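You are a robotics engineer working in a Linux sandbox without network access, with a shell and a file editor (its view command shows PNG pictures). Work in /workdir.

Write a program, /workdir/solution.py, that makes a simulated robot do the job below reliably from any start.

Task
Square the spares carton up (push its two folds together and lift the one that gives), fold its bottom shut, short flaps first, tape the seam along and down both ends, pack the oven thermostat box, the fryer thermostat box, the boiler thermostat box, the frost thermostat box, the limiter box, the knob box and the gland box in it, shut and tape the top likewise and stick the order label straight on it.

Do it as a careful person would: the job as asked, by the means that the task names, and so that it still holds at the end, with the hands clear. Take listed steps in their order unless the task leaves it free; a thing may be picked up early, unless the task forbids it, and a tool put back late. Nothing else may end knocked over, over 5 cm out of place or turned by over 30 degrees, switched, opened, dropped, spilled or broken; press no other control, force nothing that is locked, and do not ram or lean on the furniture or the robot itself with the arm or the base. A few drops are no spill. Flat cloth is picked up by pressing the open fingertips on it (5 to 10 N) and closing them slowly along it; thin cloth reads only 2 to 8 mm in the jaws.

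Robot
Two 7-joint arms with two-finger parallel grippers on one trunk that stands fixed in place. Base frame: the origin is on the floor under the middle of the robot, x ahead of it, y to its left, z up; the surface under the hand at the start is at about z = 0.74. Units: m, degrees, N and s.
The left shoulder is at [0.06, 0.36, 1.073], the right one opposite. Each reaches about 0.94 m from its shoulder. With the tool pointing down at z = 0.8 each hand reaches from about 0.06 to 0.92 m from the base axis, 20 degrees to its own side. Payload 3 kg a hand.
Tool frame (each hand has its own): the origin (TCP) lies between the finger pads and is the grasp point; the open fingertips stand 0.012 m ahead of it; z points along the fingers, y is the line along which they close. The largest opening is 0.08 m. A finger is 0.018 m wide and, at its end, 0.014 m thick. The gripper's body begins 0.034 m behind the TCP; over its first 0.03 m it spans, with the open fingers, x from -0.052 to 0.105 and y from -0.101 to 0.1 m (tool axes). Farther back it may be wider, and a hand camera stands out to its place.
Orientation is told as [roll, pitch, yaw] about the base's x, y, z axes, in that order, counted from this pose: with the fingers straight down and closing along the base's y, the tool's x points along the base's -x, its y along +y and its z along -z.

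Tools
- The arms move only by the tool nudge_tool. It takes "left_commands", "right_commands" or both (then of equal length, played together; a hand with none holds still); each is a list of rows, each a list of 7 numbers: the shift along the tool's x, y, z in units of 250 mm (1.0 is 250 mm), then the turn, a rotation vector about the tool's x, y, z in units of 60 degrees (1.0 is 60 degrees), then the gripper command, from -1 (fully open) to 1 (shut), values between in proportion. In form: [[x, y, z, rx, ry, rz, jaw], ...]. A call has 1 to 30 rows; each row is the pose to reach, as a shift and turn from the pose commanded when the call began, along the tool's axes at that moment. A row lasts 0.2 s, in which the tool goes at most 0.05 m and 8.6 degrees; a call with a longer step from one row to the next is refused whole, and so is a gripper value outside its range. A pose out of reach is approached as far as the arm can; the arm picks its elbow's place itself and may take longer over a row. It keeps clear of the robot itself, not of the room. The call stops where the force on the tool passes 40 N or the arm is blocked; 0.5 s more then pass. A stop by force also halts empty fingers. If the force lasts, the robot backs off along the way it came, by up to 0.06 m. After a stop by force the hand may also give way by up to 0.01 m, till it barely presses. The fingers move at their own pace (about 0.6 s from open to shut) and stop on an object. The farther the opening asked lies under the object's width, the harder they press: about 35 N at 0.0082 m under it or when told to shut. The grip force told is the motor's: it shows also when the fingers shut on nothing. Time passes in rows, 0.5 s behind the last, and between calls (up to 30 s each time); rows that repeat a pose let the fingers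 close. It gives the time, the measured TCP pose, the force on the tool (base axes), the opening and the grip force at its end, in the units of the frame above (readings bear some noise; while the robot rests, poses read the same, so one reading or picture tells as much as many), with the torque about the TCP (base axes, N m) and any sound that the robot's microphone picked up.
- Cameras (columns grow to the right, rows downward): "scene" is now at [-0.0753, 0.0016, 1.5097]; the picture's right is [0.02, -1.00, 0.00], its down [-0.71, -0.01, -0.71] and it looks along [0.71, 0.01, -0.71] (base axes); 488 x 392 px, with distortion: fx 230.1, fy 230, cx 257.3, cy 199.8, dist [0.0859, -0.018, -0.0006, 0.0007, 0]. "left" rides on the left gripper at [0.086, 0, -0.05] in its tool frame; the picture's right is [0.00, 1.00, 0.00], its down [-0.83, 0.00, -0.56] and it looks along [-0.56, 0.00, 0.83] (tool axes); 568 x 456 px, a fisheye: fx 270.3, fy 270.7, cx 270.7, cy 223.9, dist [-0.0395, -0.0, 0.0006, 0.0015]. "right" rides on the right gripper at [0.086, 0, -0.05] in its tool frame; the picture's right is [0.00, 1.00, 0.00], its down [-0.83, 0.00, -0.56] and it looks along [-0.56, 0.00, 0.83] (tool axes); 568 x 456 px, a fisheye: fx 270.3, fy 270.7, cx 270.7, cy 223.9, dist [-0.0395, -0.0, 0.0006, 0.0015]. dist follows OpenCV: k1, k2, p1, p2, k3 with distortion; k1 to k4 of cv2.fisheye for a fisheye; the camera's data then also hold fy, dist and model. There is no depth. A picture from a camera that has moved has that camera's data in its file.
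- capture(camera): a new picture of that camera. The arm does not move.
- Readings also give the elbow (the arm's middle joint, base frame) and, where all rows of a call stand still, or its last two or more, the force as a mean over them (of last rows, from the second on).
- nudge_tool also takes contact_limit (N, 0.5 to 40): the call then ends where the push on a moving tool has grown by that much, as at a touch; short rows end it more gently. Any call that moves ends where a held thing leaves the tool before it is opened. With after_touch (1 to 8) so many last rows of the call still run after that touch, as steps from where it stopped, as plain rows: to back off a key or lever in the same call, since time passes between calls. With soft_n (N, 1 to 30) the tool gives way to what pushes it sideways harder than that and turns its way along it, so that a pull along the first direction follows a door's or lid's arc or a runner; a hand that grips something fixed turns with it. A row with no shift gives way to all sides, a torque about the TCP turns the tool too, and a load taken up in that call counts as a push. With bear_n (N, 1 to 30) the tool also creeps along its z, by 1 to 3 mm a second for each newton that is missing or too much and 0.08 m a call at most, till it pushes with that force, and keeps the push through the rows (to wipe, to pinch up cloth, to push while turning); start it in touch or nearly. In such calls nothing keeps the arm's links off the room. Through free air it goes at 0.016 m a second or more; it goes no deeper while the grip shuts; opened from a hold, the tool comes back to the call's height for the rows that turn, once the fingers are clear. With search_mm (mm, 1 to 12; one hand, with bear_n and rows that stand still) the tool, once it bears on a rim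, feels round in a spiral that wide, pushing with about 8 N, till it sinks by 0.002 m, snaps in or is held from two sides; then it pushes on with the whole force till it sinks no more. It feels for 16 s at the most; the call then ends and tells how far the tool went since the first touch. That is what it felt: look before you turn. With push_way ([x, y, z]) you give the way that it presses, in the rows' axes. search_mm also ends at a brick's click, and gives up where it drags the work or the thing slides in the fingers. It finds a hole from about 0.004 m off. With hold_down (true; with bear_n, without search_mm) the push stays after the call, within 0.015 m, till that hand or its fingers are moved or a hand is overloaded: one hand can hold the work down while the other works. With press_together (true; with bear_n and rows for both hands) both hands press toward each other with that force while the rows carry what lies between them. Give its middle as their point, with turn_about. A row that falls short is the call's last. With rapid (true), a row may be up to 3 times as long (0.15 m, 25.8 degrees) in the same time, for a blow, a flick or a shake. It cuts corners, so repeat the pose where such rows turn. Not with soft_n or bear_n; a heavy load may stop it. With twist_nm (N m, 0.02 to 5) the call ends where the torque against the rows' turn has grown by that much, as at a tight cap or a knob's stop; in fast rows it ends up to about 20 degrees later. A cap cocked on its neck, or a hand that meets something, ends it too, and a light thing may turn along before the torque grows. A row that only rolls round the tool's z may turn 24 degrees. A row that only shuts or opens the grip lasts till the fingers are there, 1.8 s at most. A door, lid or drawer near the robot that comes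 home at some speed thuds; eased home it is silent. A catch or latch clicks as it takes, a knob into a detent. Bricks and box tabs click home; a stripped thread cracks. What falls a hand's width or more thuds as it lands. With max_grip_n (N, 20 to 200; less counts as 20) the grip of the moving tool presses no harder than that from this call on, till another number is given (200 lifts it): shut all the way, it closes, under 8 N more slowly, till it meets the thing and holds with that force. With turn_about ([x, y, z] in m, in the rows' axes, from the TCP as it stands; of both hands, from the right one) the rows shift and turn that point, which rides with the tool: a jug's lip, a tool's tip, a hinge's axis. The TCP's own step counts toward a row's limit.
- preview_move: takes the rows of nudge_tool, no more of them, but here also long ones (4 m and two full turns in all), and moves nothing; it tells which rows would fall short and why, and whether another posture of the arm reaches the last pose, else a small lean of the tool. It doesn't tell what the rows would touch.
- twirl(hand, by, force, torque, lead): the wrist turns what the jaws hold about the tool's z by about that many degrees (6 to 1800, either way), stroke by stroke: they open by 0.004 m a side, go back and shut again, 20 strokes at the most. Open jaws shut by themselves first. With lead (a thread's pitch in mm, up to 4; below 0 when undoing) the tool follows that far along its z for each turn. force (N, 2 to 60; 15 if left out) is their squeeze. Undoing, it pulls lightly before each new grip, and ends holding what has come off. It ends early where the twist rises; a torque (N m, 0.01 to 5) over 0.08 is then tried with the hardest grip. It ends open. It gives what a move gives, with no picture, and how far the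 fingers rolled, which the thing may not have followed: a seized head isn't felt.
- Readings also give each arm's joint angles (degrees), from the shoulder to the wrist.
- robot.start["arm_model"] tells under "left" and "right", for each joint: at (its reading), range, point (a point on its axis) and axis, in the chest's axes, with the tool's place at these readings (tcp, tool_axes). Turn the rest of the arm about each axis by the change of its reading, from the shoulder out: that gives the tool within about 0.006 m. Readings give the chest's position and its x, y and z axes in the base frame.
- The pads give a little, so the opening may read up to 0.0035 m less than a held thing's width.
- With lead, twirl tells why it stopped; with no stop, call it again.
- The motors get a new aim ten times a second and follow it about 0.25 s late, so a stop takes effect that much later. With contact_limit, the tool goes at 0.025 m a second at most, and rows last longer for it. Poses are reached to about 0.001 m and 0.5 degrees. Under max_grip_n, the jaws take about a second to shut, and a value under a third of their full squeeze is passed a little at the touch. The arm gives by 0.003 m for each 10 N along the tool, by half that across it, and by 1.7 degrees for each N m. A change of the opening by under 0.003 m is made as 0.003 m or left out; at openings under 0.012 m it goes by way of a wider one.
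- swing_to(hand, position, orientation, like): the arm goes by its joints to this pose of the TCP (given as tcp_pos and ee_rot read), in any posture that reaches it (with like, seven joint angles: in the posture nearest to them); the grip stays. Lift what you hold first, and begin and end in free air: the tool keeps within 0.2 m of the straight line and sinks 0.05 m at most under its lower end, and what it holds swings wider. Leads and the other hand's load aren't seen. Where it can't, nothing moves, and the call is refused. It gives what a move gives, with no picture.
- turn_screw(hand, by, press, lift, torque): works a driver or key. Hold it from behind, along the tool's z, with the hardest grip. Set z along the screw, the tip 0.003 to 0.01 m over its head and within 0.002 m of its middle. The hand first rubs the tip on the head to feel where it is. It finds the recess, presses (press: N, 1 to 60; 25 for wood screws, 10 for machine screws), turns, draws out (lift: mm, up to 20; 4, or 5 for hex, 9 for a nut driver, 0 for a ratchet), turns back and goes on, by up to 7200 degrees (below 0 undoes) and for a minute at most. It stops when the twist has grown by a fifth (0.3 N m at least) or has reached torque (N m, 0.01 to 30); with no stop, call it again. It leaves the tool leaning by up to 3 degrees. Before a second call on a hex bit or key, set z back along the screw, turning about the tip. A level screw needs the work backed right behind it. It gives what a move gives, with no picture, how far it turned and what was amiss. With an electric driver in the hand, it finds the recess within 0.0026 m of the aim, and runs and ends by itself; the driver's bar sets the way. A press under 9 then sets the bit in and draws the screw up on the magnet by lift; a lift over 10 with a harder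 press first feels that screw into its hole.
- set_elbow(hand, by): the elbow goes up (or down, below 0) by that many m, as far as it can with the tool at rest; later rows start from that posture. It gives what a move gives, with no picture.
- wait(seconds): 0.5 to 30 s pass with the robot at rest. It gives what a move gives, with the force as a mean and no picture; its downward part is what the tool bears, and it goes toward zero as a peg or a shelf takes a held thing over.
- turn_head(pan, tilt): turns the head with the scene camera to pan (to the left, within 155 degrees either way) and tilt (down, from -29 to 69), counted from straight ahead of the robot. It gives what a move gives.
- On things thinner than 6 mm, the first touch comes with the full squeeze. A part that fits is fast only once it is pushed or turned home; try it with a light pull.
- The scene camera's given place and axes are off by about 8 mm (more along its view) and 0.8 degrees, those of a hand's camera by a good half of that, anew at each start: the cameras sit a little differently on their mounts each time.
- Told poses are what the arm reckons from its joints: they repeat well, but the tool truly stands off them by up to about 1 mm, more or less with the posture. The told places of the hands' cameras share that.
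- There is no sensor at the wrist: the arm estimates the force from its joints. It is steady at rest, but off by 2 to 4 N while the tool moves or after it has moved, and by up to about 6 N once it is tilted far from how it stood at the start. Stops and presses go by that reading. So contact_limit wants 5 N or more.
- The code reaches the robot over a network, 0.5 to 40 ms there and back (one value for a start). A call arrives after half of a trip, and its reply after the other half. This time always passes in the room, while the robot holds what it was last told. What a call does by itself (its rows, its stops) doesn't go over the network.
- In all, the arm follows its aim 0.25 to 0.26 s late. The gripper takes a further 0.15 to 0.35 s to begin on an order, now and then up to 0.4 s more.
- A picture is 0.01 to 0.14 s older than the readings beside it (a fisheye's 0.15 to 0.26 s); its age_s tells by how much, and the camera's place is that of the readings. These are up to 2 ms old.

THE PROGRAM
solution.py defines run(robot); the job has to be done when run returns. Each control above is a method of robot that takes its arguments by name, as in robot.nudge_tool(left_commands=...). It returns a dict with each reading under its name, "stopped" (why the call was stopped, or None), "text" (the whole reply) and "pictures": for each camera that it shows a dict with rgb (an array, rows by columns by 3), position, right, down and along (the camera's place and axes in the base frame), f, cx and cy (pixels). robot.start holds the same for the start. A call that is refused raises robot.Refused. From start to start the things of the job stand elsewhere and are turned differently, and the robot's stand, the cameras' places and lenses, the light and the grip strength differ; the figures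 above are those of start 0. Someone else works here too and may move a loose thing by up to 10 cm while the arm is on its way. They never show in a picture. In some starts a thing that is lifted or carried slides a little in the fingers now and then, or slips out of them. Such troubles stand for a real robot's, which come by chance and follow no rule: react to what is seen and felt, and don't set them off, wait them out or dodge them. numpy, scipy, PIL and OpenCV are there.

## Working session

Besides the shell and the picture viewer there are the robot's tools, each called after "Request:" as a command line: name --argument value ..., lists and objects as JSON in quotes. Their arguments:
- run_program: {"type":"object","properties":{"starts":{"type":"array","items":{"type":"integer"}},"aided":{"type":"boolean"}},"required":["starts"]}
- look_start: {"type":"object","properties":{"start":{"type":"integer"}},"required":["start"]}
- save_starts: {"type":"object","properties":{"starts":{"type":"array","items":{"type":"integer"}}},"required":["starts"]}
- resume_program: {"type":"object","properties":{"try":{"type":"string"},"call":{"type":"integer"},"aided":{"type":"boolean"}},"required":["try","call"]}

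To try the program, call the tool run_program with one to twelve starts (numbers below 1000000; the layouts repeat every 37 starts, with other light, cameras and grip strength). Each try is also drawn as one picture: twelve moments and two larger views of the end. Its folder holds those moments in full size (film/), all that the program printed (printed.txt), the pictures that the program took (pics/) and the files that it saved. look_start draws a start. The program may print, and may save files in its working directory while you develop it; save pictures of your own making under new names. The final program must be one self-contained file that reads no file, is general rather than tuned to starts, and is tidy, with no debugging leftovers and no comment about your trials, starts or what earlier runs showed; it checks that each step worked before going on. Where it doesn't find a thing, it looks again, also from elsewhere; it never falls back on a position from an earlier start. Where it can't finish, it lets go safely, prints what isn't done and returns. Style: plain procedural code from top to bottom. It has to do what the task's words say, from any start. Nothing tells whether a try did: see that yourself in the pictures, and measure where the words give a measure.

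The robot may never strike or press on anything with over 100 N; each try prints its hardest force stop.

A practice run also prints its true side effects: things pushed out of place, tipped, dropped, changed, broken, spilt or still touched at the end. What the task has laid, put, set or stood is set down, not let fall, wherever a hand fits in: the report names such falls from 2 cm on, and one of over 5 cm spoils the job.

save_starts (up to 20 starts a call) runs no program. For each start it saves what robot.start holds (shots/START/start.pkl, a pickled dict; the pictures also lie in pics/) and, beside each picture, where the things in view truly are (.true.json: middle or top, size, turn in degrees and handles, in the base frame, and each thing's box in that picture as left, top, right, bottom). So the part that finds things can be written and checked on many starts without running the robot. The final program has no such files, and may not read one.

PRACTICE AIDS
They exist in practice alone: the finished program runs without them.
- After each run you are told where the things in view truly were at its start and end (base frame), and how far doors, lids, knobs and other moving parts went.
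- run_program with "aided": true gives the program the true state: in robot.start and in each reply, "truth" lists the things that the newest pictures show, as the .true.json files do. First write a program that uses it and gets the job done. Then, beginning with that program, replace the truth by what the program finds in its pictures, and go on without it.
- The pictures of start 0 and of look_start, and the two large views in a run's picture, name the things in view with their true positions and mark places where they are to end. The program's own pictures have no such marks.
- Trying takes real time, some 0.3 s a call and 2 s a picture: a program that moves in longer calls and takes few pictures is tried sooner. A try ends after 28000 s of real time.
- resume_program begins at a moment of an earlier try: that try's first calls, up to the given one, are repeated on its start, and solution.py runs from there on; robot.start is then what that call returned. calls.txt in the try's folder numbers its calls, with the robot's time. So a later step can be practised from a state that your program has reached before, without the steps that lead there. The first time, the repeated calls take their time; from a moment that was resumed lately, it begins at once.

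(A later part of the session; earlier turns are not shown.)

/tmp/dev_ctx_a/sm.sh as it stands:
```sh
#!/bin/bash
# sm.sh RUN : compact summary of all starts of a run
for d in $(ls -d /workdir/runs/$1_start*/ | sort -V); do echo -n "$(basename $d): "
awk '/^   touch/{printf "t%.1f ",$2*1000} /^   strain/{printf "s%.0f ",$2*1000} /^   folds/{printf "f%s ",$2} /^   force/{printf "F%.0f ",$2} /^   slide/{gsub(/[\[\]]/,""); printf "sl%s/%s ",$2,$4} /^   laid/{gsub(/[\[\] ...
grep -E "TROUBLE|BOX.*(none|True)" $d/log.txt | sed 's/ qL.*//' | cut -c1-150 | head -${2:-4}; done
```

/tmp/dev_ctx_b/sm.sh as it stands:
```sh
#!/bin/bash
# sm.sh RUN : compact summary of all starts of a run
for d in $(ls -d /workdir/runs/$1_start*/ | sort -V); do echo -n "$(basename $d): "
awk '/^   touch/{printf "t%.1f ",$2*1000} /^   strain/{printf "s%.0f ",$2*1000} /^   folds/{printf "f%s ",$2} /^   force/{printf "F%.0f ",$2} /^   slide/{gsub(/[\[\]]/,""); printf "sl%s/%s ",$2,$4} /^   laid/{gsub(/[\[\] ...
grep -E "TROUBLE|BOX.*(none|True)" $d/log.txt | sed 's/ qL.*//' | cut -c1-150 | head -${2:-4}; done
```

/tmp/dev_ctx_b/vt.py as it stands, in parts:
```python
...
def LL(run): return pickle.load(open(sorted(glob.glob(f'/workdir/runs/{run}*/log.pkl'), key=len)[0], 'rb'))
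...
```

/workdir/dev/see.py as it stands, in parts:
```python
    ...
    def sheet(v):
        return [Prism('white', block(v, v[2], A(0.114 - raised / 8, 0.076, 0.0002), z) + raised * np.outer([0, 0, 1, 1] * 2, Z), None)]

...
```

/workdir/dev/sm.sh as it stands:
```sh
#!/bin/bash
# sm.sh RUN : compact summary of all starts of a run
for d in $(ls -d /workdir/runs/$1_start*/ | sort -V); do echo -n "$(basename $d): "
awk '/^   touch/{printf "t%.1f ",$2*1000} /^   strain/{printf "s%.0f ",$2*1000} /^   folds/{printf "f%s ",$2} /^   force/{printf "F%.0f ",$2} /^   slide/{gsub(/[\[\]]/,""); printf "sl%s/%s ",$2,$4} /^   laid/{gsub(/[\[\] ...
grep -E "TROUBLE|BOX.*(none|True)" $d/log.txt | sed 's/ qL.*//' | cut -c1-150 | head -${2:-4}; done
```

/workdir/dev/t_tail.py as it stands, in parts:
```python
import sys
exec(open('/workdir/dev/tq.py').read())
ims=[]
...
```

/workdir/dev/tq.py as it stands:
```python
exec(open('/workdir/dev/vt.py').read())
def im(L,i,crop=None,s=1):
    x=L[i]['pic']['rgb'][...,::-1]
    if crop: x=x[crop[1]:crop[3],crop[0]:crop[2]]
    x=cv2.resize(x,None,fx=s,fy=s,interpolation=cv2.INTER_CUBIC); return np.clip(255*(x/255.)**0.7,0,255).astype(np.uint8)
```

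Request:
run_program --starts '[54,56,58,42,60,62,63,65,66,67]' --aided true

```text
start 54: the program ran to its end; ended at 929 s after 492 calls; force stops 0; side effects: none; picture: runs/110_start54/film.png
truly, at the start (base frame, m): spares carton middle [0.635, 0.12, 0.742], turned -90.0 degrees; oven thermostat box middle [0.645, 0.467, 0.76], turned -6.0 degrees; spares carton inside top [0.59, 0.12, 0.828], turned -90.0 degrees; fryer thermostat box middle [0.525, 0.497, 0.76], turned -35.0 degrees; boiler thermostat box middle [0.847, 0.442, 0.76], turned -161.0 degrees; frost thermostat box middle [0.726, 0.303, 0.76], turned 30.0 degrees; limiter box middle [0.622, 0.353, 0.758], turned -68.0 degrees; knob box middle [0.743, 0.503, 0.761], turned 25.0 degrees; gland box middle [0.844, 0.32, 0.755], turned -169.0 degrees; order label middle [0.675, -0.435, 0.815], turned -90.0 degrees; spares carton back wall middle [0.635, -0.05, 0.752], turned to 178.0 degrees (shut 90.0, open 0.0); spares carton back bottom flap middle [0.541, -0.05, 0.752], turned to 0.0 degrees (shut 90.0, open 0.0); spares carton back top flap middle [0.729, -0.05, 0.752], turned to 0.0 degrees (shut 90.0, open 0.0); spares carton left wall middle [0.635, 0.155, 0.749], turned to 2.0 degrees (shut 90.0, open 0.0); spares carton front bottom flap middle [0.541, 0.12, 0.742], turned to 0.0 degrees (shut 90.0, open 0.0); spares carton front top flap middle [0.729, 0.12, 0.742], turned to 0.0 degrees (shut 90.0, open 0.0)
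truly, at the end (base frame, m): spares carton middle [0.634, 0.107, 0.792], turned 0.0 degrees; order label middle [0.638, -0.024, 0.845], turned -89.0 degrees; label feeder middle [0.701, -0.435, 0.777], turned -90.0 degrees
truly, parts that move: spares carton back wall turns from 90 (shut) to 0 (open) degrees: 178 at the start, 45 to 178 on the way, 90.1 at the end; spares carton back bottom flap turns from 90 (shut) to 0 (open) degrees: 0 at the start, 0 to 90.3 on the way, 90 at the end; spares carton back top flap turns from 90 (shut) to 0 (open) degrees: 0 at the start, -24.3 to 90.3 on the way, 90.2 at the end; spares carton left wall turns from 90 (shut) to 0 (open) degrees: 2 at the start, 2 to 135 on the way, 89.9 at the end; spares carton front bottom flap turns from 90 (shut) to 0 (open) degrees: 0 at the start, 0 to 90.3 on the way, 90.1 at the end; spares carton front top flap turns from 90 (shut) to 0 (open) degrees: 0 at the start, -24 to 90.3 on the way, 90.2 at the end; spares carton left bottom flap turns from 90 (shut) to 0 (open) degrees: 0 at the start, 0 to 99.4 on the way, 89.8 at the end; spares carton left top flap turns from 90 (shut) to 0 (open) degrees: 0 at the start, 0 to 99.6 on the way, 89.9 at the end
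lay_label: the label is not in the fingers
The label lies 1.0 degrees off the seam.
The carton is packed, taped and labelled.

start 56: the program ran to its end; ended at 280 s after 160 calls; force stops 1, the hardest at 40 N; side effects: sp label feed is still touched; picture: runs/110_start56/film.png
truly, at the start (base frame, m): spares carton middle [0.627, 0.122, 0.742], turned -67.0 degrees; oven thermostat box middle [0.561, 0.354, 0.76], turned -85.0 degrees; spares carton inside top [0.586, 0.104, 0.828], turned -67.0 degrees; fryer thermostat box middle [0.775, 0.325, 0.76], turned -178.0 degrees; boiler thermostat box middle [0.683, 0.409, 0.76], turned -158.0 degrees; frost thermostat box middle [0.532, 0.605, 0.76], turned -23.0 degrees; limiter box middle [0.626, 0.531, 0.758], turned -121.0 degrees; knob box middle [0.806, 0.493, 0.761], turned -43.0 degrees; gland box middle [0.895, 0.436, 0.755], turned 39.0 degrees; order label middle [0.588, -0.371, 0.815], turned -86.0 degrees; spares carton back bottom flap middle [0.606, -0.071, 0.752], turned to 0.0 degrees (shut 90.0, open 0.0); spares carton front bottom flap middle [0.54, 0.086, 0.742], turned to 0.0 degrees (shut 90.0, open 0.0); spares carton left bottom flap middle [0.531, 0.119, 0.749], turned to 0.0 degrees (shut 90.0, open 0.0); spares carton back wall middle [0.692, -0.035, 0.752], turned to 178.0 degrees (shut 90.0, open 0.0); spares carton left wall middle [0.614, 0.154, 0.749], turned to 2.0 degrees (shut 90.0, open 0.0); spares carton back top flap middle [0.779, 0.001, 0.752], turned to 0.0 degrees (shut 90.0, open 0.0)
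truly, at the end (base frame, m): spares carton middle [0.55, 0.072, 0.876], turned -93.0 degrees; oven thermostat box middle [0.561, 0.354, 0.76], turned -85.0 degrees; spares carton inside top [0.636, 0.068, 0.921], turned -93.0 degrees; fryer thermostat box middle [0.775, 0.325, 0.76], turned -178.0 degrees; boiler thermostat box middle [0.683, 0.409, 0.76], turned -158.0 degrees; frost thermostat box middle [0.532, 0.605, 0.76], turned -23.0 degrees; limiter box middle [0.626, 0.531, 0.758], turned -121.0 degrees; knob box middle [0.806, 0.493, 0.761], turned -43.0 degrees; gland box middle [0.515, 0.466, 0.755], turned 90.0 degrees; order label middle [0.588, -0.371, 0.815], turned -86.0 degrees; red tape gun middle [0.702, -0.262, 0.769], turned -5.0 degrees; label feeder middle [0.614, -0.369, 0.777], turned -86.0 degrees; spares carton right top flap middle [0.631, -0.053, 0.787], turned to -0.0 degrees (shut 90.0, open 0.0); spares carton right wall middle [0.631, -0.053, 0.876], turned to 90.2 degrees (shut 90.0, open 0.0); spares carton right bottom flap middle [0.633, -0.01, 0.926], turned to 86.6 degrees (shut 90.0, open 0.0); spares carton back top flap middle [0.723, 0.065, 0.783], turned to 0.6 degrees (shut 90.0, open 0.0)
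truly, parts that move: spares carton back bottom flap turns from 90 (shut) to 0 (open) degrees: 0 at the start, 0 to 90.3 on the way, 44.3 at the end; spares carton front bottom flap turns from 90 (shut) to 0 (open) degrees: 0 at the start, 0 to 90.3 on the way, 38.9 at the end; spares carton left bottom flap turns from 90 (shut) to 0 (open) degrees: 0 at the start, 0 to 99.1 on the way, 87.1 at the end; spares carton back wall turns from 90 (shut) to 0 (open) degrees: 178 at the start, 45 to 178 on the way, 90.1 at the end; spares carton left wall turns from 90 (shut) to 0 (open) degrees: 2 at the start, 2 to 135 on the way, 90.2 at the end; spares carton back top flap turns from 90 (shut) to 0 (open) degrees: 0 at the start, 0 to 0.6 on the way, 0.6 at the end; spares carton left top flap turns from 90 (shut) to 0 (open) degrees: 0 at the start, 0 to 0 on the way, 0 at the end; spares carton front top flap turns from 90 (shut) to 0 (open) degrees: 0 at the start, 0 to 0 on the way, 0 at the end
put_gun_back: stopped in row 5 (right hand): the force on the tool passed its limit at 40 N (the readings are from after the stop); the commanded pose is now the measured one
put_gun_back: stopped in row 2 (right hand): the force on the tool changed by as much as was asked; the commanded pose now lies on the row's line, as far along as the tool got
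put_gun_back: stopped in row 2 (right hand): the force on the tool changed by as much as was asked; the commanded pose now lies on the row's line, as far along as the tool got
tape_seam: stopped in row 2 (right hand): the force on the tool changed by as much as was asked; the commanded pose now lies on the row's line, as far along as the tool got
put_gun_back: stopped in row 2 (right hand): the force on the tool changed by as much as was asked; the commanded pose now lies on the row's line, as far along as the tool got

start 58: the program ran to its end; ended at 1034 s after 534 calls; force stops 0; side effects: none; picture: runs/110_start58/film.png
truly, at the start (base frame, m): spares carton middle [0.612, 0.074, 0.742], turned -66.0 degrees; oven thermostat box middle [0.581, 0.502, 0.76], turned 161.0 degrees; spares carton inside top [0.571, 0.056, 0.828], turned -66.0 degrees; fryer thermostat box middle [0.691, 0.321, 0.76], turned -162.0 degrees; boiler thermostat box middle [0.914, 0.342, 0.76], turned -83.0 degrees; frost thermostat box middle [0.689, 0.47, 0.76], turned -54.0 degrees; limiter box middle [0.561, 0.381, 0.758], turned -102.0 degrees; knob box middle [0.793, 0.3, 0.761], turned -109.0 degrees; gland box middle [0.832, 0.47, 0.755], turned 73.0 degrees; order label middle [0.663, -0.456, 0.815], turned -88.0 degrees; spares carton left bottom flap middle [0.516, 0.069, 0.749], turned to 0.0 degrees (shut 90.0, open 0.0); spares carton front bottom flap middle [0.527, 0.035, 0.742], turned to 0.0 degrees (shut 90.0, open 0.0); spares carton back bottom flap middle [0.597, -0.119, 0.752], turned to 0.0 degrees (shut 90.0, open 0.0); spares carton left wall middle [0.598, 0.106, 0.749], turned to 2.0 degrees (shut 90.0, open 0.0); spares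 carton back wall middle [0.682, -0.081, 0.752], turned to 178.0 degrees (shut 90.0, open 0.0)
truly, at the end (base frame, m): spares carton middle [0.634, 0.093, 0.792], turned 1.0 degrees; order label middle [0.633, -0.032, 0.845], turned -89.0 degrees; label feeder middle [0.689, -0.455, 0.777], turned -88.0 degrees
truly, parts that move: spares carton left bottom flap turns from 90 (shut) to 0 (open) degrees: 0 at the start, 0 to 99.6 on the way, 89.9 at the end; spares carton front bottom flap turns from 90 (shut) to 0 (open) degrees: 0 at the start, 0 to 90.3 on the way, 90.1 at the end; spares carton back bottom flap turns from 90 (shut) to 0 (open) degrees: 0 at the start, 0 to 90.3 on the way, 90 at the end; spares carton left wall turns from 90 (shut) to 0 (open) degrees: 2 at the start, 2 to 135 on the way, 89.9 at the end; spares carton back wall turns from 90 (shut) to 0 (open) degrees: 178 at the start, 45 to 178 on the way, 90.1 at the end; spares carton left top flap turns from 90 (shut) to 0 (open) degrees: 0 at the start, 0 to 99.7 on the way, 89.9 at the end; spares carton front top flap turns from 90 (shut) to 0 (open) degrees: 0 at the start, -24.5 to 90.3 on the way, 90.2 at the end; spares carton back top flap turns from 90 (shut) to 0 (open) degrees: 0 at the start, -24.6 to 90.3 on the way, 90.2 at the end
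The label lies 0.3 degrees off the seam.
The carton is packed, taped and labelled.

start 42: the program ran to its end; ended at 1053 s after 568 calls; force stops 0; side effects: sp label is still touched; picture: runs/110_start42/film.png
truly, at the start (base frame, m): spares carton middle [0.635, 0.07, 0.742], turned -90.0 degrees; oven thermostat box middle [0.53, 0.245, 0.76], turned -113.0 degrees; spares carton inside top [0.59, 0.07, 0.828], turned -90.0 degrees; fryer thermostat box middle [0.645, 0.265, 0.76], turned -93.0 degrees; boiler thermostat box middle [0.841, 0.105, 0.76], turned 126.0 degrees; frost thermostat box middle [0.593, 0.42, 0.76], turned 90.0 degrees; limiter box middle [0.909, 0.337, 0.758], turned 97.0 degrees; knob box middle [0.897, 0.27, 0.761], turned -177.0 degrees; gland box middle [0.822, 0.192, 0.755], turned 82.0 degrees; order label middle [0.675, -0.485, 0.815], turned -90.0 degrees; spares carton back bottom flap middle [0.541, -0.1, 0.752], turned to 0.0 degrees (shut 90.0, open 0.0); spares carton back wall middle [0.635, -0.1, 0.752], turned to 178.0 degrees (shut 90.0, open 0.0); spares carton front bottom flap middle [0.541, 0.07, 0.742], turned to 0.0 degrees (shut 90.0, open 0.0); spares carton left bottom flap middle [0.545, 0.105, 0.749], turned to 0.0 degrees (shut 90.0, open 0.0); spares carton left wall middle [0.635, 0.105, 0.749], turned to 2.0 degrees (shut 90.0, open 0.0); spares carton back top flap middle [0.729, -0.1, 0.752], turned to 0.0 degrees (shut 90.0, open 0.0)
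truly, at the end (base frame, m): spares carton middle [0.634, 0.077, 0.792], turned 0.0 degrees; order label middle [0.602, -0.523, 1.094], turned 20.0 degrees; spares carton front top flap middle [0.634, 0.034, 0.843], turned to 90.2 degrees (shut 90.0, open 0.0); spares carton left top flap middle [0.555, -0.009, 0.839], turned to 89.9 degrees (shut 90.0, open 0.0); spares carton right top flap middle [0.713, -0.01, 0.839], turned to 89.9 degrees (shut 90.0, open 0.0); label feeder middle [0.701, -0.485, 0.777], turned -90.0 degrees; spares carton back top flap middle [0.634, -0.053, 0.843], turned to 90.2 degrees (shut 90.0, open 0.0); spares carton left wall middle [0.512, -0.009, 0.792], turned to 89.9 degrees (shut 90.0, open 0.0); red tape gun middle [0.652, -0.313, 0.769], turned 0.0 degrees
truly, parts that move: spares carton back bottom flap turns from 90 (shut) to 0 (open) degrees: 0 at the start, 0 to 90.3 on the way, 90.1 at the end; spares carton back wall turns from 90 (shut) to 0 (open) degrees: 178 at the start, 45 to 178 on the way, 90.1 at the end; spares carton front bottom flap turns from 90 (shut) to 0 (open) degrees: 0 at the start, 0 to 90.3 on the way, 90.1 at the end; spares carton left bottom flap turns from 90 (shut) to 0 (open) degrees: 0 at the start, 0 to 98.8 on the way, 89.9 at the end; spares carton left wall turns from 90 (shut) to 0 (open) degrees: 2 at the start, 2 to 135 on the way, 89.9 at the end; spares carton back top flap turns from 90 (shut) to 0 (open) degrees: 0 at the start, -24.5 to 90.3 on the way, 90.2 at the end; spares carton left top flap turns from 90 (shut) to 0 (open) degrees: 0 at the start, -0.2 to 99.7 on the way, 89.9 at the end; spares carton front top flap turns from 90 (shut) to 0 (open) degrees: 0 at the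 start, -25.2 to 90.3 on the way, 90.2 at the end
The limiter box: the limiter box is not in the jaws
lay_label: the label is not in the fingers
lay_label: the label is not in the fingers
lay_label: the label is not in the fingers
put_label_on: the label is not in the fingers
put_label_on: the label is not to be seen

start 60: the program ran to its end; ended at 1023 s after 549 calls; force stops 1, the hardest at 40 N; side effects: sp label is still touched; picture: runs/110_start60/film.png
truly, at the start (base frame, m): spares carton middle [0.687, 0.019, 0.742], turned -75.0 degrees; oven thermostat box middle [0.759, 0.332, 0.76], turned 111.0 degrees; spares carton inside top [0.644, 0.007, 0.828], turned -75.0 degrees; fryer thermostat box middle [0.507, 0.296, 0.76], turned 84.0 degrees; boiler thermostat box middle [0.656, 0.25, 0.76], turned 114.0 degrees; frost thermostat box middle [0.503, 0.166, 0.76], turned -30.0 degrees; limiter box middle [0.606, 0.361, 0.758], turned -174.0 degrees; knob box middle [0.868, 0.228, 0.761], turned 149.0 degrees; gland box middle [0.773, 0.458, 0.755], turned 115.0 degrees; order label middle [0.683, -0.53, 0.815], turned -127.0 degrees; spares carton back bottom flap middle [0.64, -0.17, 0.752], turned to 0.0 degrees (shut 90.0, open 0.0); spares carton front bottom flap middle [0.596, -0.005, 0.742], turned to 0.0 degrees (shut 90.0, open 0.0); spares carton back wall middle [0.73, -0.146, 0.752], turned to 178.0 degrees (shut 90.0, open 0.0); spares carton left bottom flap middle [0.591, 0.03, 0.749], turned to 0.0 degrees (shut 90.0, open 0.0); spares carton left wall middle [0.678, 0.052, 0.749], turned to 2.0 degrees (shut 90.0, open 0.0); spares carton back top flap middle [0.821, -0.122, 0.752], turned to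 0.0 degrees (shut 90.0, open 0.0)
truly, at the end (base frame, m): spares carton middle [0.634, 0.078, 0.792], turned 0.0 degrees; order label middle [0.627, -0.076, 0.986], turned -89.0 degrees; spares carton back top flap middle [0.635, -0.053, 0.843], turned to 90.2 degrees (shut 90.0, open 0.0); spares carton left top flap middle [0.556, -0.009, 0.839], turned to 89.9 degrees (shut 90.0, open 0.0); spares carton back wall middle [0.635, -0.096, 0.792], turned to 90.2 degrees (shut 90.0, open 0.0); spares carton front top flap middle [0.634, 0.035, 0.843], turned to 90.2 degrees (shut 90.0, open 0.0); spares carton right top flap middle [0.713, -0.009, 0.839], turned to 89.9 degrees (shut 90.0, open 0.0); spares carton left wall middle [0.513, -0.01, 0.792], turned to 89.8 degrees (shut 90.0, open 0.0); spares carton right wall middle [0.756, -0.008, 0.792], turned to 89.8 degrees (shut 90.0, open 0.0); red tape gun middle [0.649, -0.35, 0.769], turned 0.0 degrees; carton leaflet middle [1.003, -0.074, 0.873], turned -91.0 degrees
truly, parts that move: spares carton back bottom flap turns from 90 (shut) to 0 (open) degrees: 0 at the start, 0 to 90.3 on the way, 90 at the end; spares carton front bottom flap turns from 90 (shut) to 0 (open) degrees: 0 at the start, 0 to 90.3 on the way, 90 at the end; spares carton back wall turns from 90 (shut) to 0 (open) degrees: 178 at the start, 45 to 178 on the way, 90.2 at the end; spares carton left bottom flap turns from 90 (shut) to 0 (open) degrees: 0 at the start, 0 to 99.4 on the way, 89.7 at the end; spares carton left wall turns from 90 (shut) to 0 (open) degrees: 2 at the start, 2 to 135 on the way, 89.8 at the end; spares carton back top flap turns from 90 (shut) to 0 (open) degrees: 0 at the start, -24.7 to 90.3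 on the way, 90.2 at the end; spares carton left top flap turns from 90 (shut) to 0 (open) degrees: 0 at the start, 0 to 99.6 on the way, 89.9 at the end; spares carton front top flap turns from 90 (shut) to 0 (open) degrees: 0 at the start, -24.1 to 90.3 on the way, 90.2 at the end
The gland box: the gland box is not in the jaws
fold_flaps: stopped in row 18 (right hand): the force on the tool passed its limit at 40 N (the readings are from after the stop); the commanded pose is now the measured one
lay_label: the label is not in the fingers
lay_label: the label is not in the fingers
lay_label: the label is not in the fingers
put_label_on: the label is not in the fingers

start 62: the program ran to its end; ended at 977 s after 514 calls; force stops 0; side effects: none; picture: runs/110_start62/film.png
truly, at the start (base frame, m): spares carton middle [0.559, 0.06, 0.742], turned -83.0 degrees; oven thermostat box middle [0.616, 0.392, 0.76], turned 169.0 degrees; spares carton inside top [0.515, 0.054, 0.828], turned -83.0 degrees; fryer thermostat box middle [0.618, 0.241, 0.76], turned -72.0 degrees; boiler thermostat box middle [0.891, 0.353, 0.76], turned -146.0 degrees; frost thermostat box middle [0.503, 0.38, 0.76], turned 121.0 degrees; limiter box middle [0.783, 0.269, 0.758], turned 125.0 degrees; knob box middle [0.876, 0.243, 0.761], turned 84.0 degrees; gland box middle [0.775, 0.365, 0.755], turned 16.0 degrees; order label middle [0.753, -0.543, 0.815], turned -66.0 degrees; spares carton back bottom flap middle [0.488, -0.121, 0.752], turned to 0.0 degrees (shut 90.0, open 0.0); spares carton back wall middle [0.581, -0.108, 0.752], turned to 178.0 degrees (shut 90.0, open 0.0); spares carton front bottom flap middle [0.466, 0.048, 0.742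], turned to 0.0 degrees (shut 90.0, open 0.0); spares carton left bottom flap middle [0.465, 0.083, 0.749], turned to 0.0 degrees (shut 90.0, open 0.0); spares carton left wall middle [0.555, 0.095, 0.749], turned to 2.0 degrees (shut 90.0, open 0.0); spares carton back top flap middle [0.674, -0.096, 0.752], turned to 0.0 degrees (shut 90.0, open 0.0)
truly, at the end (base frame, m): spares carton middle [0.635, 0.077, 0.792], turned 0.0 degrees; order label middle [0.753, -0.543, 0.815], turned -66.0 degrees; label feeder middle [0.777, -0.532, 0.777], turned -66.0 degrees; spares carton front top flap middle [0.635, 0.034, 0.843], turned to 90.3 degrees (shut 90.0, open 0.0); red tape gun middle [0.678, -0.344, 0.769], turned 3.0 degrees; spares carton left top flap middle [0.556, -0.01, 0.839], turned to 90.0 degrees (shut 90.0, open 0.0); spares carton right top flap middle [0.714, -0.01, 0.839], turned to 90.0 degrees (shut 90.0, open 0.0); spares carton back top flap middle [0.635, -0.054, 0.843], turned to 90.2 degrees (shut 90.0, open 0.0); spares carton left wall middle [0.513, -0.01, 0.792], turned to 89.9 degrees (shut 90.0, open 0.0)
truly, parts that move: spares carton back bottom flap turns from 90 (shut) to 0 (open) degrees: 0 at the start, 0 to 90.3 on the way, 90 at the end; spares carton back wall turns from 90 (shut) to 0 (open) degrees: 178 at the start, 45 to 178 on the way, 90.1 at the end; spares carton front bottom flap turns from 90 (shut) to 0 (open) degrees: 0 at the start, 0 to 90.3 on the way, 90.1 at the end; spares carton left bottom flap turns from 90 (shut) to 0 (open) degrees: 0 at the start, 0 to 99.4 on the way, 89.8 at the end; spares carton left wall turns from 90 (shut) to 0 (open) degrees: 2 at the start, 2 to 135 on the way,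 89.9 at the end; spares carton back top flap turns from 90 (shut) to 0 (open) degrees: 0 at the start, -25.2 to 90.3 on the way, 90.2 at the end; spares carton left top flap turns from 90 (shut) to 0 (open) degrees: 0 at the start, 0 to 99.3 on the way, 90 at the end; spares carton front top flap turns from 90 (shut) to 0 (open) degrees: 0 at the start, -25.4 to 90.3 on the way, 90.3 at the end
The frost thermostat box: the frost thermostat box is not in the jaws
put_label_on: a pose is out of reach
put_label_on: a pose is out of reach
put_label_on: a pose is out of reach
Not done: stick the label on.

start 63: the program ran to its end; ended at 998 s after 505 calls; force stops 0; side effects: none; picture: runs/110_start63/film.png
truly, at the start (base frame, m): spares carton middle [0.629, 0.005, 0.742], turned -80.0 degrees; oven thermostat box middle [0.565, 0.229, 0.76], turned -55.0 degrees; spares carton inside top [0.585, -0.002, 0.828], turned -80.0 degrees; fryer thermostat box middle [0.832, 0.061, 0.76], turned 147.0 degrees; boiler thermostat box middle [0.853, 0.206, 0.76], turned -46.0 degrees; frost thermostat box middle [0.574, 0.402, 0.76], turned 68.0 degrees; limiter box middle [0.675, 0.233, 0.758], turned -30.0 degrees; knob box middle [0.706, 0.436, 0.761], turned -23.0 degrees; gland box middle [0.71, 0.328, 0.755], turned 57.0 degrees; order label middle [0.775, -0.558, 0.815], turned -85.0 degrees; spares carton back bottom flap middle [0.565, -0.178, 0.752], turned to 0.0 degrees (shut 90.0, open 0.0); spares carton back wall middle [0.658, -0.162, 0.752], turned to 178.0 degrees (shut 90.0, open 0.0); spares carton front bottom flap middle [0.536, -0.011, 0.742], turned to 0.0 degrees (shut 90.0, open 0.0); spares carton left bottom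 flap middle [0.534, 0.025, 0.749], turned to 0.0 degrees (shut 90.0, open 0.0); spares carton left wall middle [0.623, 0.04, 0.749], turned to 2.0 degrees (shut 90.0, open 0.0); spares carton back top flap middle [0.75, -0.146, 0.752], turned to 0.0 degrees (shut 90.0, open 0.0)
truly, at the end (base frame, m): spares carton middle [0.637, 0.078, 0.792], turned 0.0 degrees; order label middle [0.635, -0.052, 0.845], turned -90.0 degrees; red tape gun middle [0.655, -0.388, 0.769], turned 3.0 degrees
truly, parts that move: spares carton back bottom flap turns from 90 (shut) to 0 (open) degrees: 0 at the start, 0 to 90.3 on the way, 90 at the end; spares carton back wall turns from 90 (shut) to 0 (open) degrees: 178 at the start, 45 to 178 on the way, 90.1 at the end; spares carton front bottom flap turns from 90 (shut) to 0 (open) degrees: 0 at the start, 0 to 90.3 on the way, 90 at the end; spares carton left bottom flap turns from 90 (shut) to 0 (open) degrees: 0 at the start, 0 to 99.1 on the way, 89.8 at the end; spares carton left wall turns from 90 (shut) to 0 (open) degrees: 2 at the start, 2 to 135 on the way, 89.9 at the end; spares carton back top flap turns from 90 (shut) to 0 (open) degrees: 0 at the start, -23.9 to 90.3 on the way, 90.2 at the end; spares carton left top flap turns from 90 (shut) to 0 (open) degrees: 0 at the start, 0 to 99.4 on the way, 89.9 at the end; spares carton front top flap turns from 90 (shut) to 0 (open) degrees: 0 at the start, -24.2 to 90.3 on the way, 90.2 at the end
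The label lies 0.9 degrees off the seam.
The carton is packed, taped and labelled.

start 65: the program ran to its end; ended at 1031 s after 535 calls; force stops 0; side effects: none; picture: runs/110_start65/film.png
truly, at the start (base frame, m): spares carton middle [0.65, 0.031, 0.742], turned -98.0 degrees; oven thermostat box middle [0.541, 0.395, 0.76], turned 134.0 degrees; spares carton inside top [0.606, 0.037, 0.828], turned -98.0 degrees; fryer thermostat box middle [0.571, 0.22, 0.76], turned -34.0 degrees; boiler thermostat box middle [0.734, 0.401, 0.76], turned -22.0 degrees; frost thermostat box middle [0.737, 0.233, 0.76], turned 106.0 degrees; limiter box middle [0.63, 0.344, 0.758], turned -12.0 degrees; knob box middle [0.727, 0.305, 0.761], turned -90.0 degrees; gland box middle [0.856, 0.065, 0.755], turned 20.0 degrees; order label middle [0.675, -0.535, 0.815], turned -90.0 degrees; spares carton left bottom flap middle [0.566, 0.079, 0.749], turned to 0.0 degrees (shut 90.0, open 0.0); spares carton back bottom flap middle [0.532, -0.124, 0.752], turned to 0.0 degrees (shut 90.0, open 0.0); spares carton back wall middle [0.625, -0.137, 0.752], turned to 178.0 degrees (shut 90.0, open 0.0); spares carton front bottom flap middle [0.557, 0.044, 0.742], turned to 0.0 degrees (shut 90.0, open 0.0); spares carton left wall middle [0.655, 0.065, 0.749], turned to 2.0 degrees (shut 90.0, open 0.0); spares carton back top flap middle [0.718, -0.151, 0.752], turned to 0.0 degrees (shut 90.0, open 0.0)
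truly, at the end (base frame, m): spares carton middle [0.632, 0.072, 0.792], turned 2.0 degrees; order label middle [0.637, -0.056, 0.845], turned -86.0 degrees; label feeder middle [0.701, -0.535, 0.777], turned -90.0 degrees; red tape gun middle [0.653, -0.365, 0.769], turned 0.0 degrees
truly, parts that move: spares carton left bottom flap turns from 90 (shut) to 0 (open) degrees: 0 at the start, 0 to 99.2 on the way, 89.9 at the end; spares carton back bottom flap turns from 90 (shut) to 0 (open) degrees: 0 at the start, 0 to 90.3 on the way, 90 at the end; spares carton back wall turns from 90 (shut) to 0 (open) degrees: 178 at the start, 45 to 178 on the way, 90.1 at the end; spares carton front bottom flap turns from 90 (shut) to 0 (open) degrees: 0 at the start, 0 to 90.3 on the way, 90.1 at the end; spares carton left wall turns from 90 (shut) to 0 (open) degrees: 2 at the start, 2 to 135 on the way, 89.9 at the end; spares carton back top flap turns from 90 (shut) to 0 (open) degrees: 0 at the start, -24.5 to 90.3 on the way, 90.2 at the end; spares carton left top flap turns from 90 (shut) to 0 (open) degrees: 0 at the start, 0 to 99.2 on the way, 89.9 at the end; spares carton front top flap turns from 90 (shut) to 0 (open) degrees: 0 at the start, -24.7 to 90.3 on the way, 90.2 at the end
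The boiler thermostat box: stopped in row 4 (left hand): the force on the tool changed by as much as was asked; the commanded pose now lies on the row's line, as far along as the tool got
The label lies 1.7 degrees off the seam.
The carton is packed, taped and labelled.

start 66: the program ran to its end; ended at 1067 s after 573 calls; force stops 1, the hardest at 40 N; side effects: sp label is still touched; sp carton back top is still touched; picture: runs/110_start66/film.png
truly, at the start (base frame, m): spares carton middle [0.602, -0.016, 0.742], turned -94.0 degrees; oven thermostat box middle [0.655, 0.285, 0.76], turned 40.0 degrees; spares carton inside top [0.557, -0.014, 0.828], turned -94.0 degrees; fryer thermostat box middle [0.566, 0.405, 0.76], turned 144.0 degrees; boiler thermostat box middle [0.837, 0.078, 0.76], turned -173.0 degrees; frost thermostat box middle [0.859, 0.186, 0.76], turned 178.0 degrees; limiter box middle [0.664, 0.178, 0.758], turned -144.0 degrees; knob box middle [0.718, 0.386, 0.761], turned 164.0 degrees; gland box middle [0.771, 0.287, 0.755], turned 36.0 degrees; order label middle [0.715, -0.56, 0.815], turned -105.0 degrees; spares carton back top flap middle [0.684, -0.192, 0.752], turned to 0.0 degrees (shut 90.0, open 0.0); spares carton back wall middle [0.591, -0.186, 0.752], turned to 178.0 degrees (shut 90.0, open 0.0); spares carton front top flap middle [0.695, -0.022, 0.742], turned to 0.0 degrees (shut 90.0, open 0.0); spares carton back bottom flap middle [0.497, -0.18, 0.752], turned to 0.0 degrees (shut 90.0, open 0.0); spares carton left bottom flap middle [0.514, 0.024, 0.749], turned to 0.0 degrees (shut 90.0, open 0.0); red tape gun middle [0.76, -0.374, 0.769], turned -5.0 degrees
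truly, at the end (base frame, m): spares carton middle [0.635, 0.077, 0.792], turned 0.0 degrees; frost thermostat box middle [0.639, -0.052, 0.763], turned 171.0 degrees; order label middle [0.636, -0.047, 0.859], turned -91.0 degrees; spares carton back top flap middle [0.634, -0.053, 0.843], turned to 90.2 degrees (shut 90.0, open 0.0); spares carton left top flap middle [0.556, -0.009, 0.839], turned to 89.9 degrees (shut 90.0, open 0.0); spares carton back wall middle [0.634, -0.096, 0.792], turned to 90.1 degrees (shut 90.0, open 0.0); spares carton left wall middle [0.513, -0.009, 0.792], turned to 89.9 degrees (shut 90.0, open 0.0); spares carton front top flap middle [0.635, 0.034, 0.843], turned to 90.2 degrees (shut 90.0, open 0.0); spares carton back bottom flap middle [0.634, -0.053, 0.742], turned to 90.0 degrees (shut 90.0, open 0.0); spares carton right top flap middle [0.713, -0.01, 0.839], turned to 89.9 degrees (shut 90.0, open 0.0); red tape gun middle [0.758, -0.373, 0.769], turned -5.0 degrees; carton leaflet middle [1.013, -0.034, 0.873], turned -91.0 degrees
truly, parts that move: spares carton back top flap turns from 90 (shut) to 0 (open) degrees: 0 at the start, -24.5 to 90.3 on the way, 90.2 at the end; spares carton back wall turns from 90 (shut) to 0 (open) degrees: 178 at the start, 45 to 178 on the way, 90.1 at the end; spares carton front top flap turns from 90 (shut) to 0 (open) degrees: 0 at the start, -25.1 to 90.3 on the way, 90.2 at the end; spares carton back bottom flap turns from 90 (shut) to 0 (open) degrees: 0 at the start, 0 to 90.3 on the way, 90 at the end; spares carton left bottom flap turns from 90 (shut) to 0 (open) degrees: 0 at the start, 0 to 99 on the way, 89.8 at the end; spares carton left wall turns from 90 (shut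) to 0 (open) degrees: 2 at the start, 2 to 135 on the way, 89.9 at the end; spares carton front bottom flap turns from 90 (shut) to 0 (open) degrees: 0 at the start, 0 to 90.3 on the way, 90.1 at the end; spares carton left top flap turns from 90 (shut) to 0 (open) degrees: 0 at the start, 0 to 99.4 on the way, 89.9 at the end
fold_flaps: stopped in row 17 (right hand): the force on the tool passed its limit at 40 N (the readings are from after the stop); the commanded pose is now the measured one
tape_seam: stopped in row 10 (right hand): the held thing left the tool; the commanded pose is now the measured one
lay_label: the label is not in the fingers
lay_label: the label is not in the fingers
lay_label: the label is not in the fingers

start 67: the program ran to its end; ended at 1005 s after 542 calls; force stops 0; side effects: sp label is still touched; picture: runs/110_start67/film.png
truly, at the start (base frame, m): spares carton middle [0.567, 0.024, 0.742], turned -75.0 degrees; oven thermostat box middle [0.657, 0.23, 0.76], turned 107.0 degrees; spares carton inside top [0.524, 0.013, 0.828], turned -75.0 degrees; fryer thermostat box middle [0.531, 0.288, 0.76], turned 69.0 degrees; boiler thermostat box middle [0.831, 0.302, 0.76], turned 122.0 degrees; frost thermostat box middle [0.576, 0.433, 0.76], turned 63.0 degrees; limiter box middle [0.639, 0.318, 0.758], turned 95.0 degrees; knob box middle [0.745, 0.369, 0.761], turned -91.0 degrees; gland box middle [0.767, 0.472, 0.755], turned 87.0 degrees; order label middle [0.753, -0.53, 0.815], turned -100.0 degrees; spares carton front bottom flap middle [0.477, -0.001, 0.742], turned to 0.0 degrees (shut 90.0, open 0.0); spares carton left bottom flap middle [0.471, 0.034, 0.749], turned to 0.0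 degrees (shut 90.0, open 0.0); spares carton back bottom flap middle [0.522, -0.164, 0.752], turned to 0.0 degrees (shut 90.0, open 0.0); spares carton left wall middle [0.558, 0.058, 0.749], turned to 2.0 degrees (shut 90.0, open 0.0); spares carton back wall middle [0.612, -0.139, 0.752], turned to 178.0 degrees (shut 90.0, open 0.0); spares carton left top flap middle [0.645, 0.082, 0.749], turned to 0.0 degrees (shut 90.0, open 0.0)
truly, at the end (base frame, m): spares carton middle [0.634, 0.077, 0.792], turned 0.0 degrees; order label middle [0.561, -0.536, 1.08], turned 20.0 degrees; spares carton front top flap middle [0.634, 0.034, 0.843], turned to 90.2 degrees (shut 90.0, open 0.0); spares carton right top flap middle [0.712, -0.01, 0.839], turned to 89.9 degrees (shut 90.0, open 0.0); spares carton left top flap middle [0.555, -0.009, 0.839], turned to 89.9 degrees (shut 90.0, open 0.0); spares carton back top flap middle [0.634, -0.053, 0.843], turned to 90.2 degrees (shut 90.0, open 0.0); spares carton left wall middle [0.512, -0.009, 0.792], turned to 89.9 degrees (shut 90.0, open 0.0); red tape gun middle [0.656, -0.355, 0.769], turned 4.0 degrees; label feeder middle [0.779, -0.535, 0.777], turned -100.0 degrees
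truly, parts that move: spares carton front bottom flap turns from 90 (shut) to 0 (open) degrees: 0 at the start, 0 to 90.3 on the way, 90 at the end; spares carton left bottom flap turns from 90 (shut) to 0 (open) degrees: 0 at the start, 0 to 99.1 on the way, 89.8 at the end; spares carton back bottom flap turns from 90 (shut) to 0 (open) degrees: 0 at the start, 0 to 90.3 on the way, 90 at the end; spares carton left wall turns from 90 (shut) to 0 (open) degrees: 2 at the start, 2 to 135 on the way, 89.9 at the end; spares carton back wall turns from 90 (shut) to 0 (open) degrees: 178 at the start, 45 to 178 on the way, 90.1 at the end; spares carton left top flap turns from 90 (shut) to 0 (open) degrees: 0 at the start, 0 to 99.5 on the way, 89.9 at the end; spares carton front top flap turns from 90 (shut) to 0 (open) degrees: 0 at the start, -25.4 to 90.3 on the way, 90.2 at the end; spares carton back top flap turns from 90 (shut) to 0 (open) degrees: 0 at the start, -24.9 to 90.3 on the way, 90.2 at the end
lay_label: the label is not in the fingers
lay_label: the label is not in the fingers
lay_label: the label is not in the fingers
put_label_on: the label is not in the fingers
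put_label_on: the label is not to be seen
```

```bash
cd /workdir/dev; ./sm.sh 110 3; python3 - <<'E'
exec(open('/workdir/dev/tq.py').read())
ims=[]
for s in (54,42,60,66,67,58):
    L=LL(f'110_start{s}')
    i=[i for i,e in enumerate(L) if e['tag']=='lay_label'][0]
    x=im(L,i,(130,60,430,400),1.2); cv2.putText(x,f'{s} {i}',(3,14),0,0.5,(0,255,255),1); ims.append(x)
sheet(ims,3)
E
```

```text
110_start42: c1.0 f0.42 t6.7 s8 aside0.01 F36 sl1/0.76 F36 sl1/0.73 laid34,-0,0.8 laid-34,2,-0.7 laid35,0,0.5 laid-35,1,-0.0 
   TROUBLE call 510 t 973 []
   TROUBLE call 526 t 996 []
   TROUBLE call 536 t 1008 []
110_start54: c0.98 f0.51 t7.1 s8 aside0.01 F31 sl2/0.79 F31 sl0/0.85 laid1,-1,-0.3  [4 -44 845] 1.0 0 troubles 1 t 928 calls 492
   TROUBLE call 451 t 845 []
110_start56: c0.97 f0.63 t7.6 s8 
   TROUBLE call 119 t 238 ['put_gun_back:1347', 'slide_gun:1280', 'go:165']
   TROUBLE call 130 t 250 ['put_gun_back:1347', 'slide_gun:1281', 'go:165']
   TROUBLE call 142 t 263 ['put_gun_back:1347', 'slide_gun:1281', 'go:165']
110_start58: c0.98 f0.63 t7.3 s8 aside0.02 F34 sl2/0.73 aside0.02 F33 sl2/0.79 laid-2,3,-0.1  [-3 -38 845] 0.0 0 troubles 0 t 1034 calls 534
110_start60: c0.94 f0.58 t7.2 s8 F31 sl2/0.66 F31 sl-0/0.64 
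   TROUBLE call 388 t 731 ['fold_flaps:1577', 'crease_long:897', 'curl:890']
   TROUBLE call 523 t 993 []
   TROUBLE call 533 t 1006 []
110_start62: c0.96 f0.44 t6.6 s8 F27 sl1/0.8 F28 sl1/0.76 
   TROUBLE call 476 t 915 ['put_label_on:1619', 'take_label:1445', 'go:165']
   TROUBLE call 493 t 945 ['put_label_on:1619', 'take_label:1445', 'go:165']
   TROUBLE call 510 t 975 ['put_label_on:1619', 'take_label:1445', 'go:165']
110_start63: c1.0 f0.7 t6.8 s8 F38 sl2/0.67 F39 sl3/0.71 laid-2,-1,-0.2  [-2 -43 845] 0.0 0 troubles 0 t 998 calls 505
110_start65: c0.98 f0.59 t7.5 s8 aside0.01 F41 sl1/0.8 F41 sl-1/0.76 laid35,1,-0.3 laid-34,1,-0.2 laid34,0,-0.1 laid-34,0,-0.5  [0 -41 845] 2.0 0 troubles 0 t 1031 calls 535
110_start66: c0.94 f0.59 t6.5 s7 F39 sl1/0.73 F39 F39 sl1/0.71 laid37,-0,-0.1 laid-35,2,-0.1 laid37,-1,-0.4 laid-35,2,-0.2 
   TROUBLE call 375 t 706 ['fold_flaps:1577', 'crease_long:897', 'curl:890']
   TROUBLE call 439 t 825 ['tape_seam:1588', 'tape:1372', 'go:165']
   TROUBLE call 546 t 1031 []
110_start67: c0.94 f0.54 t6.6 s7 F40 sl0/0.73 F40 sl-0/0.71 laid36,-2,-0.2 laid-35,1,-0.3 laid36,-2,-0.3 laid-34,0,-0.2 laid36,-1,-0.2 laid-34,1,-0.3 
   TROUBLE call 478 t 912 []
   TROUBLE call 494 t 937 []
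   TROUBLE call 510 t 961 []
```

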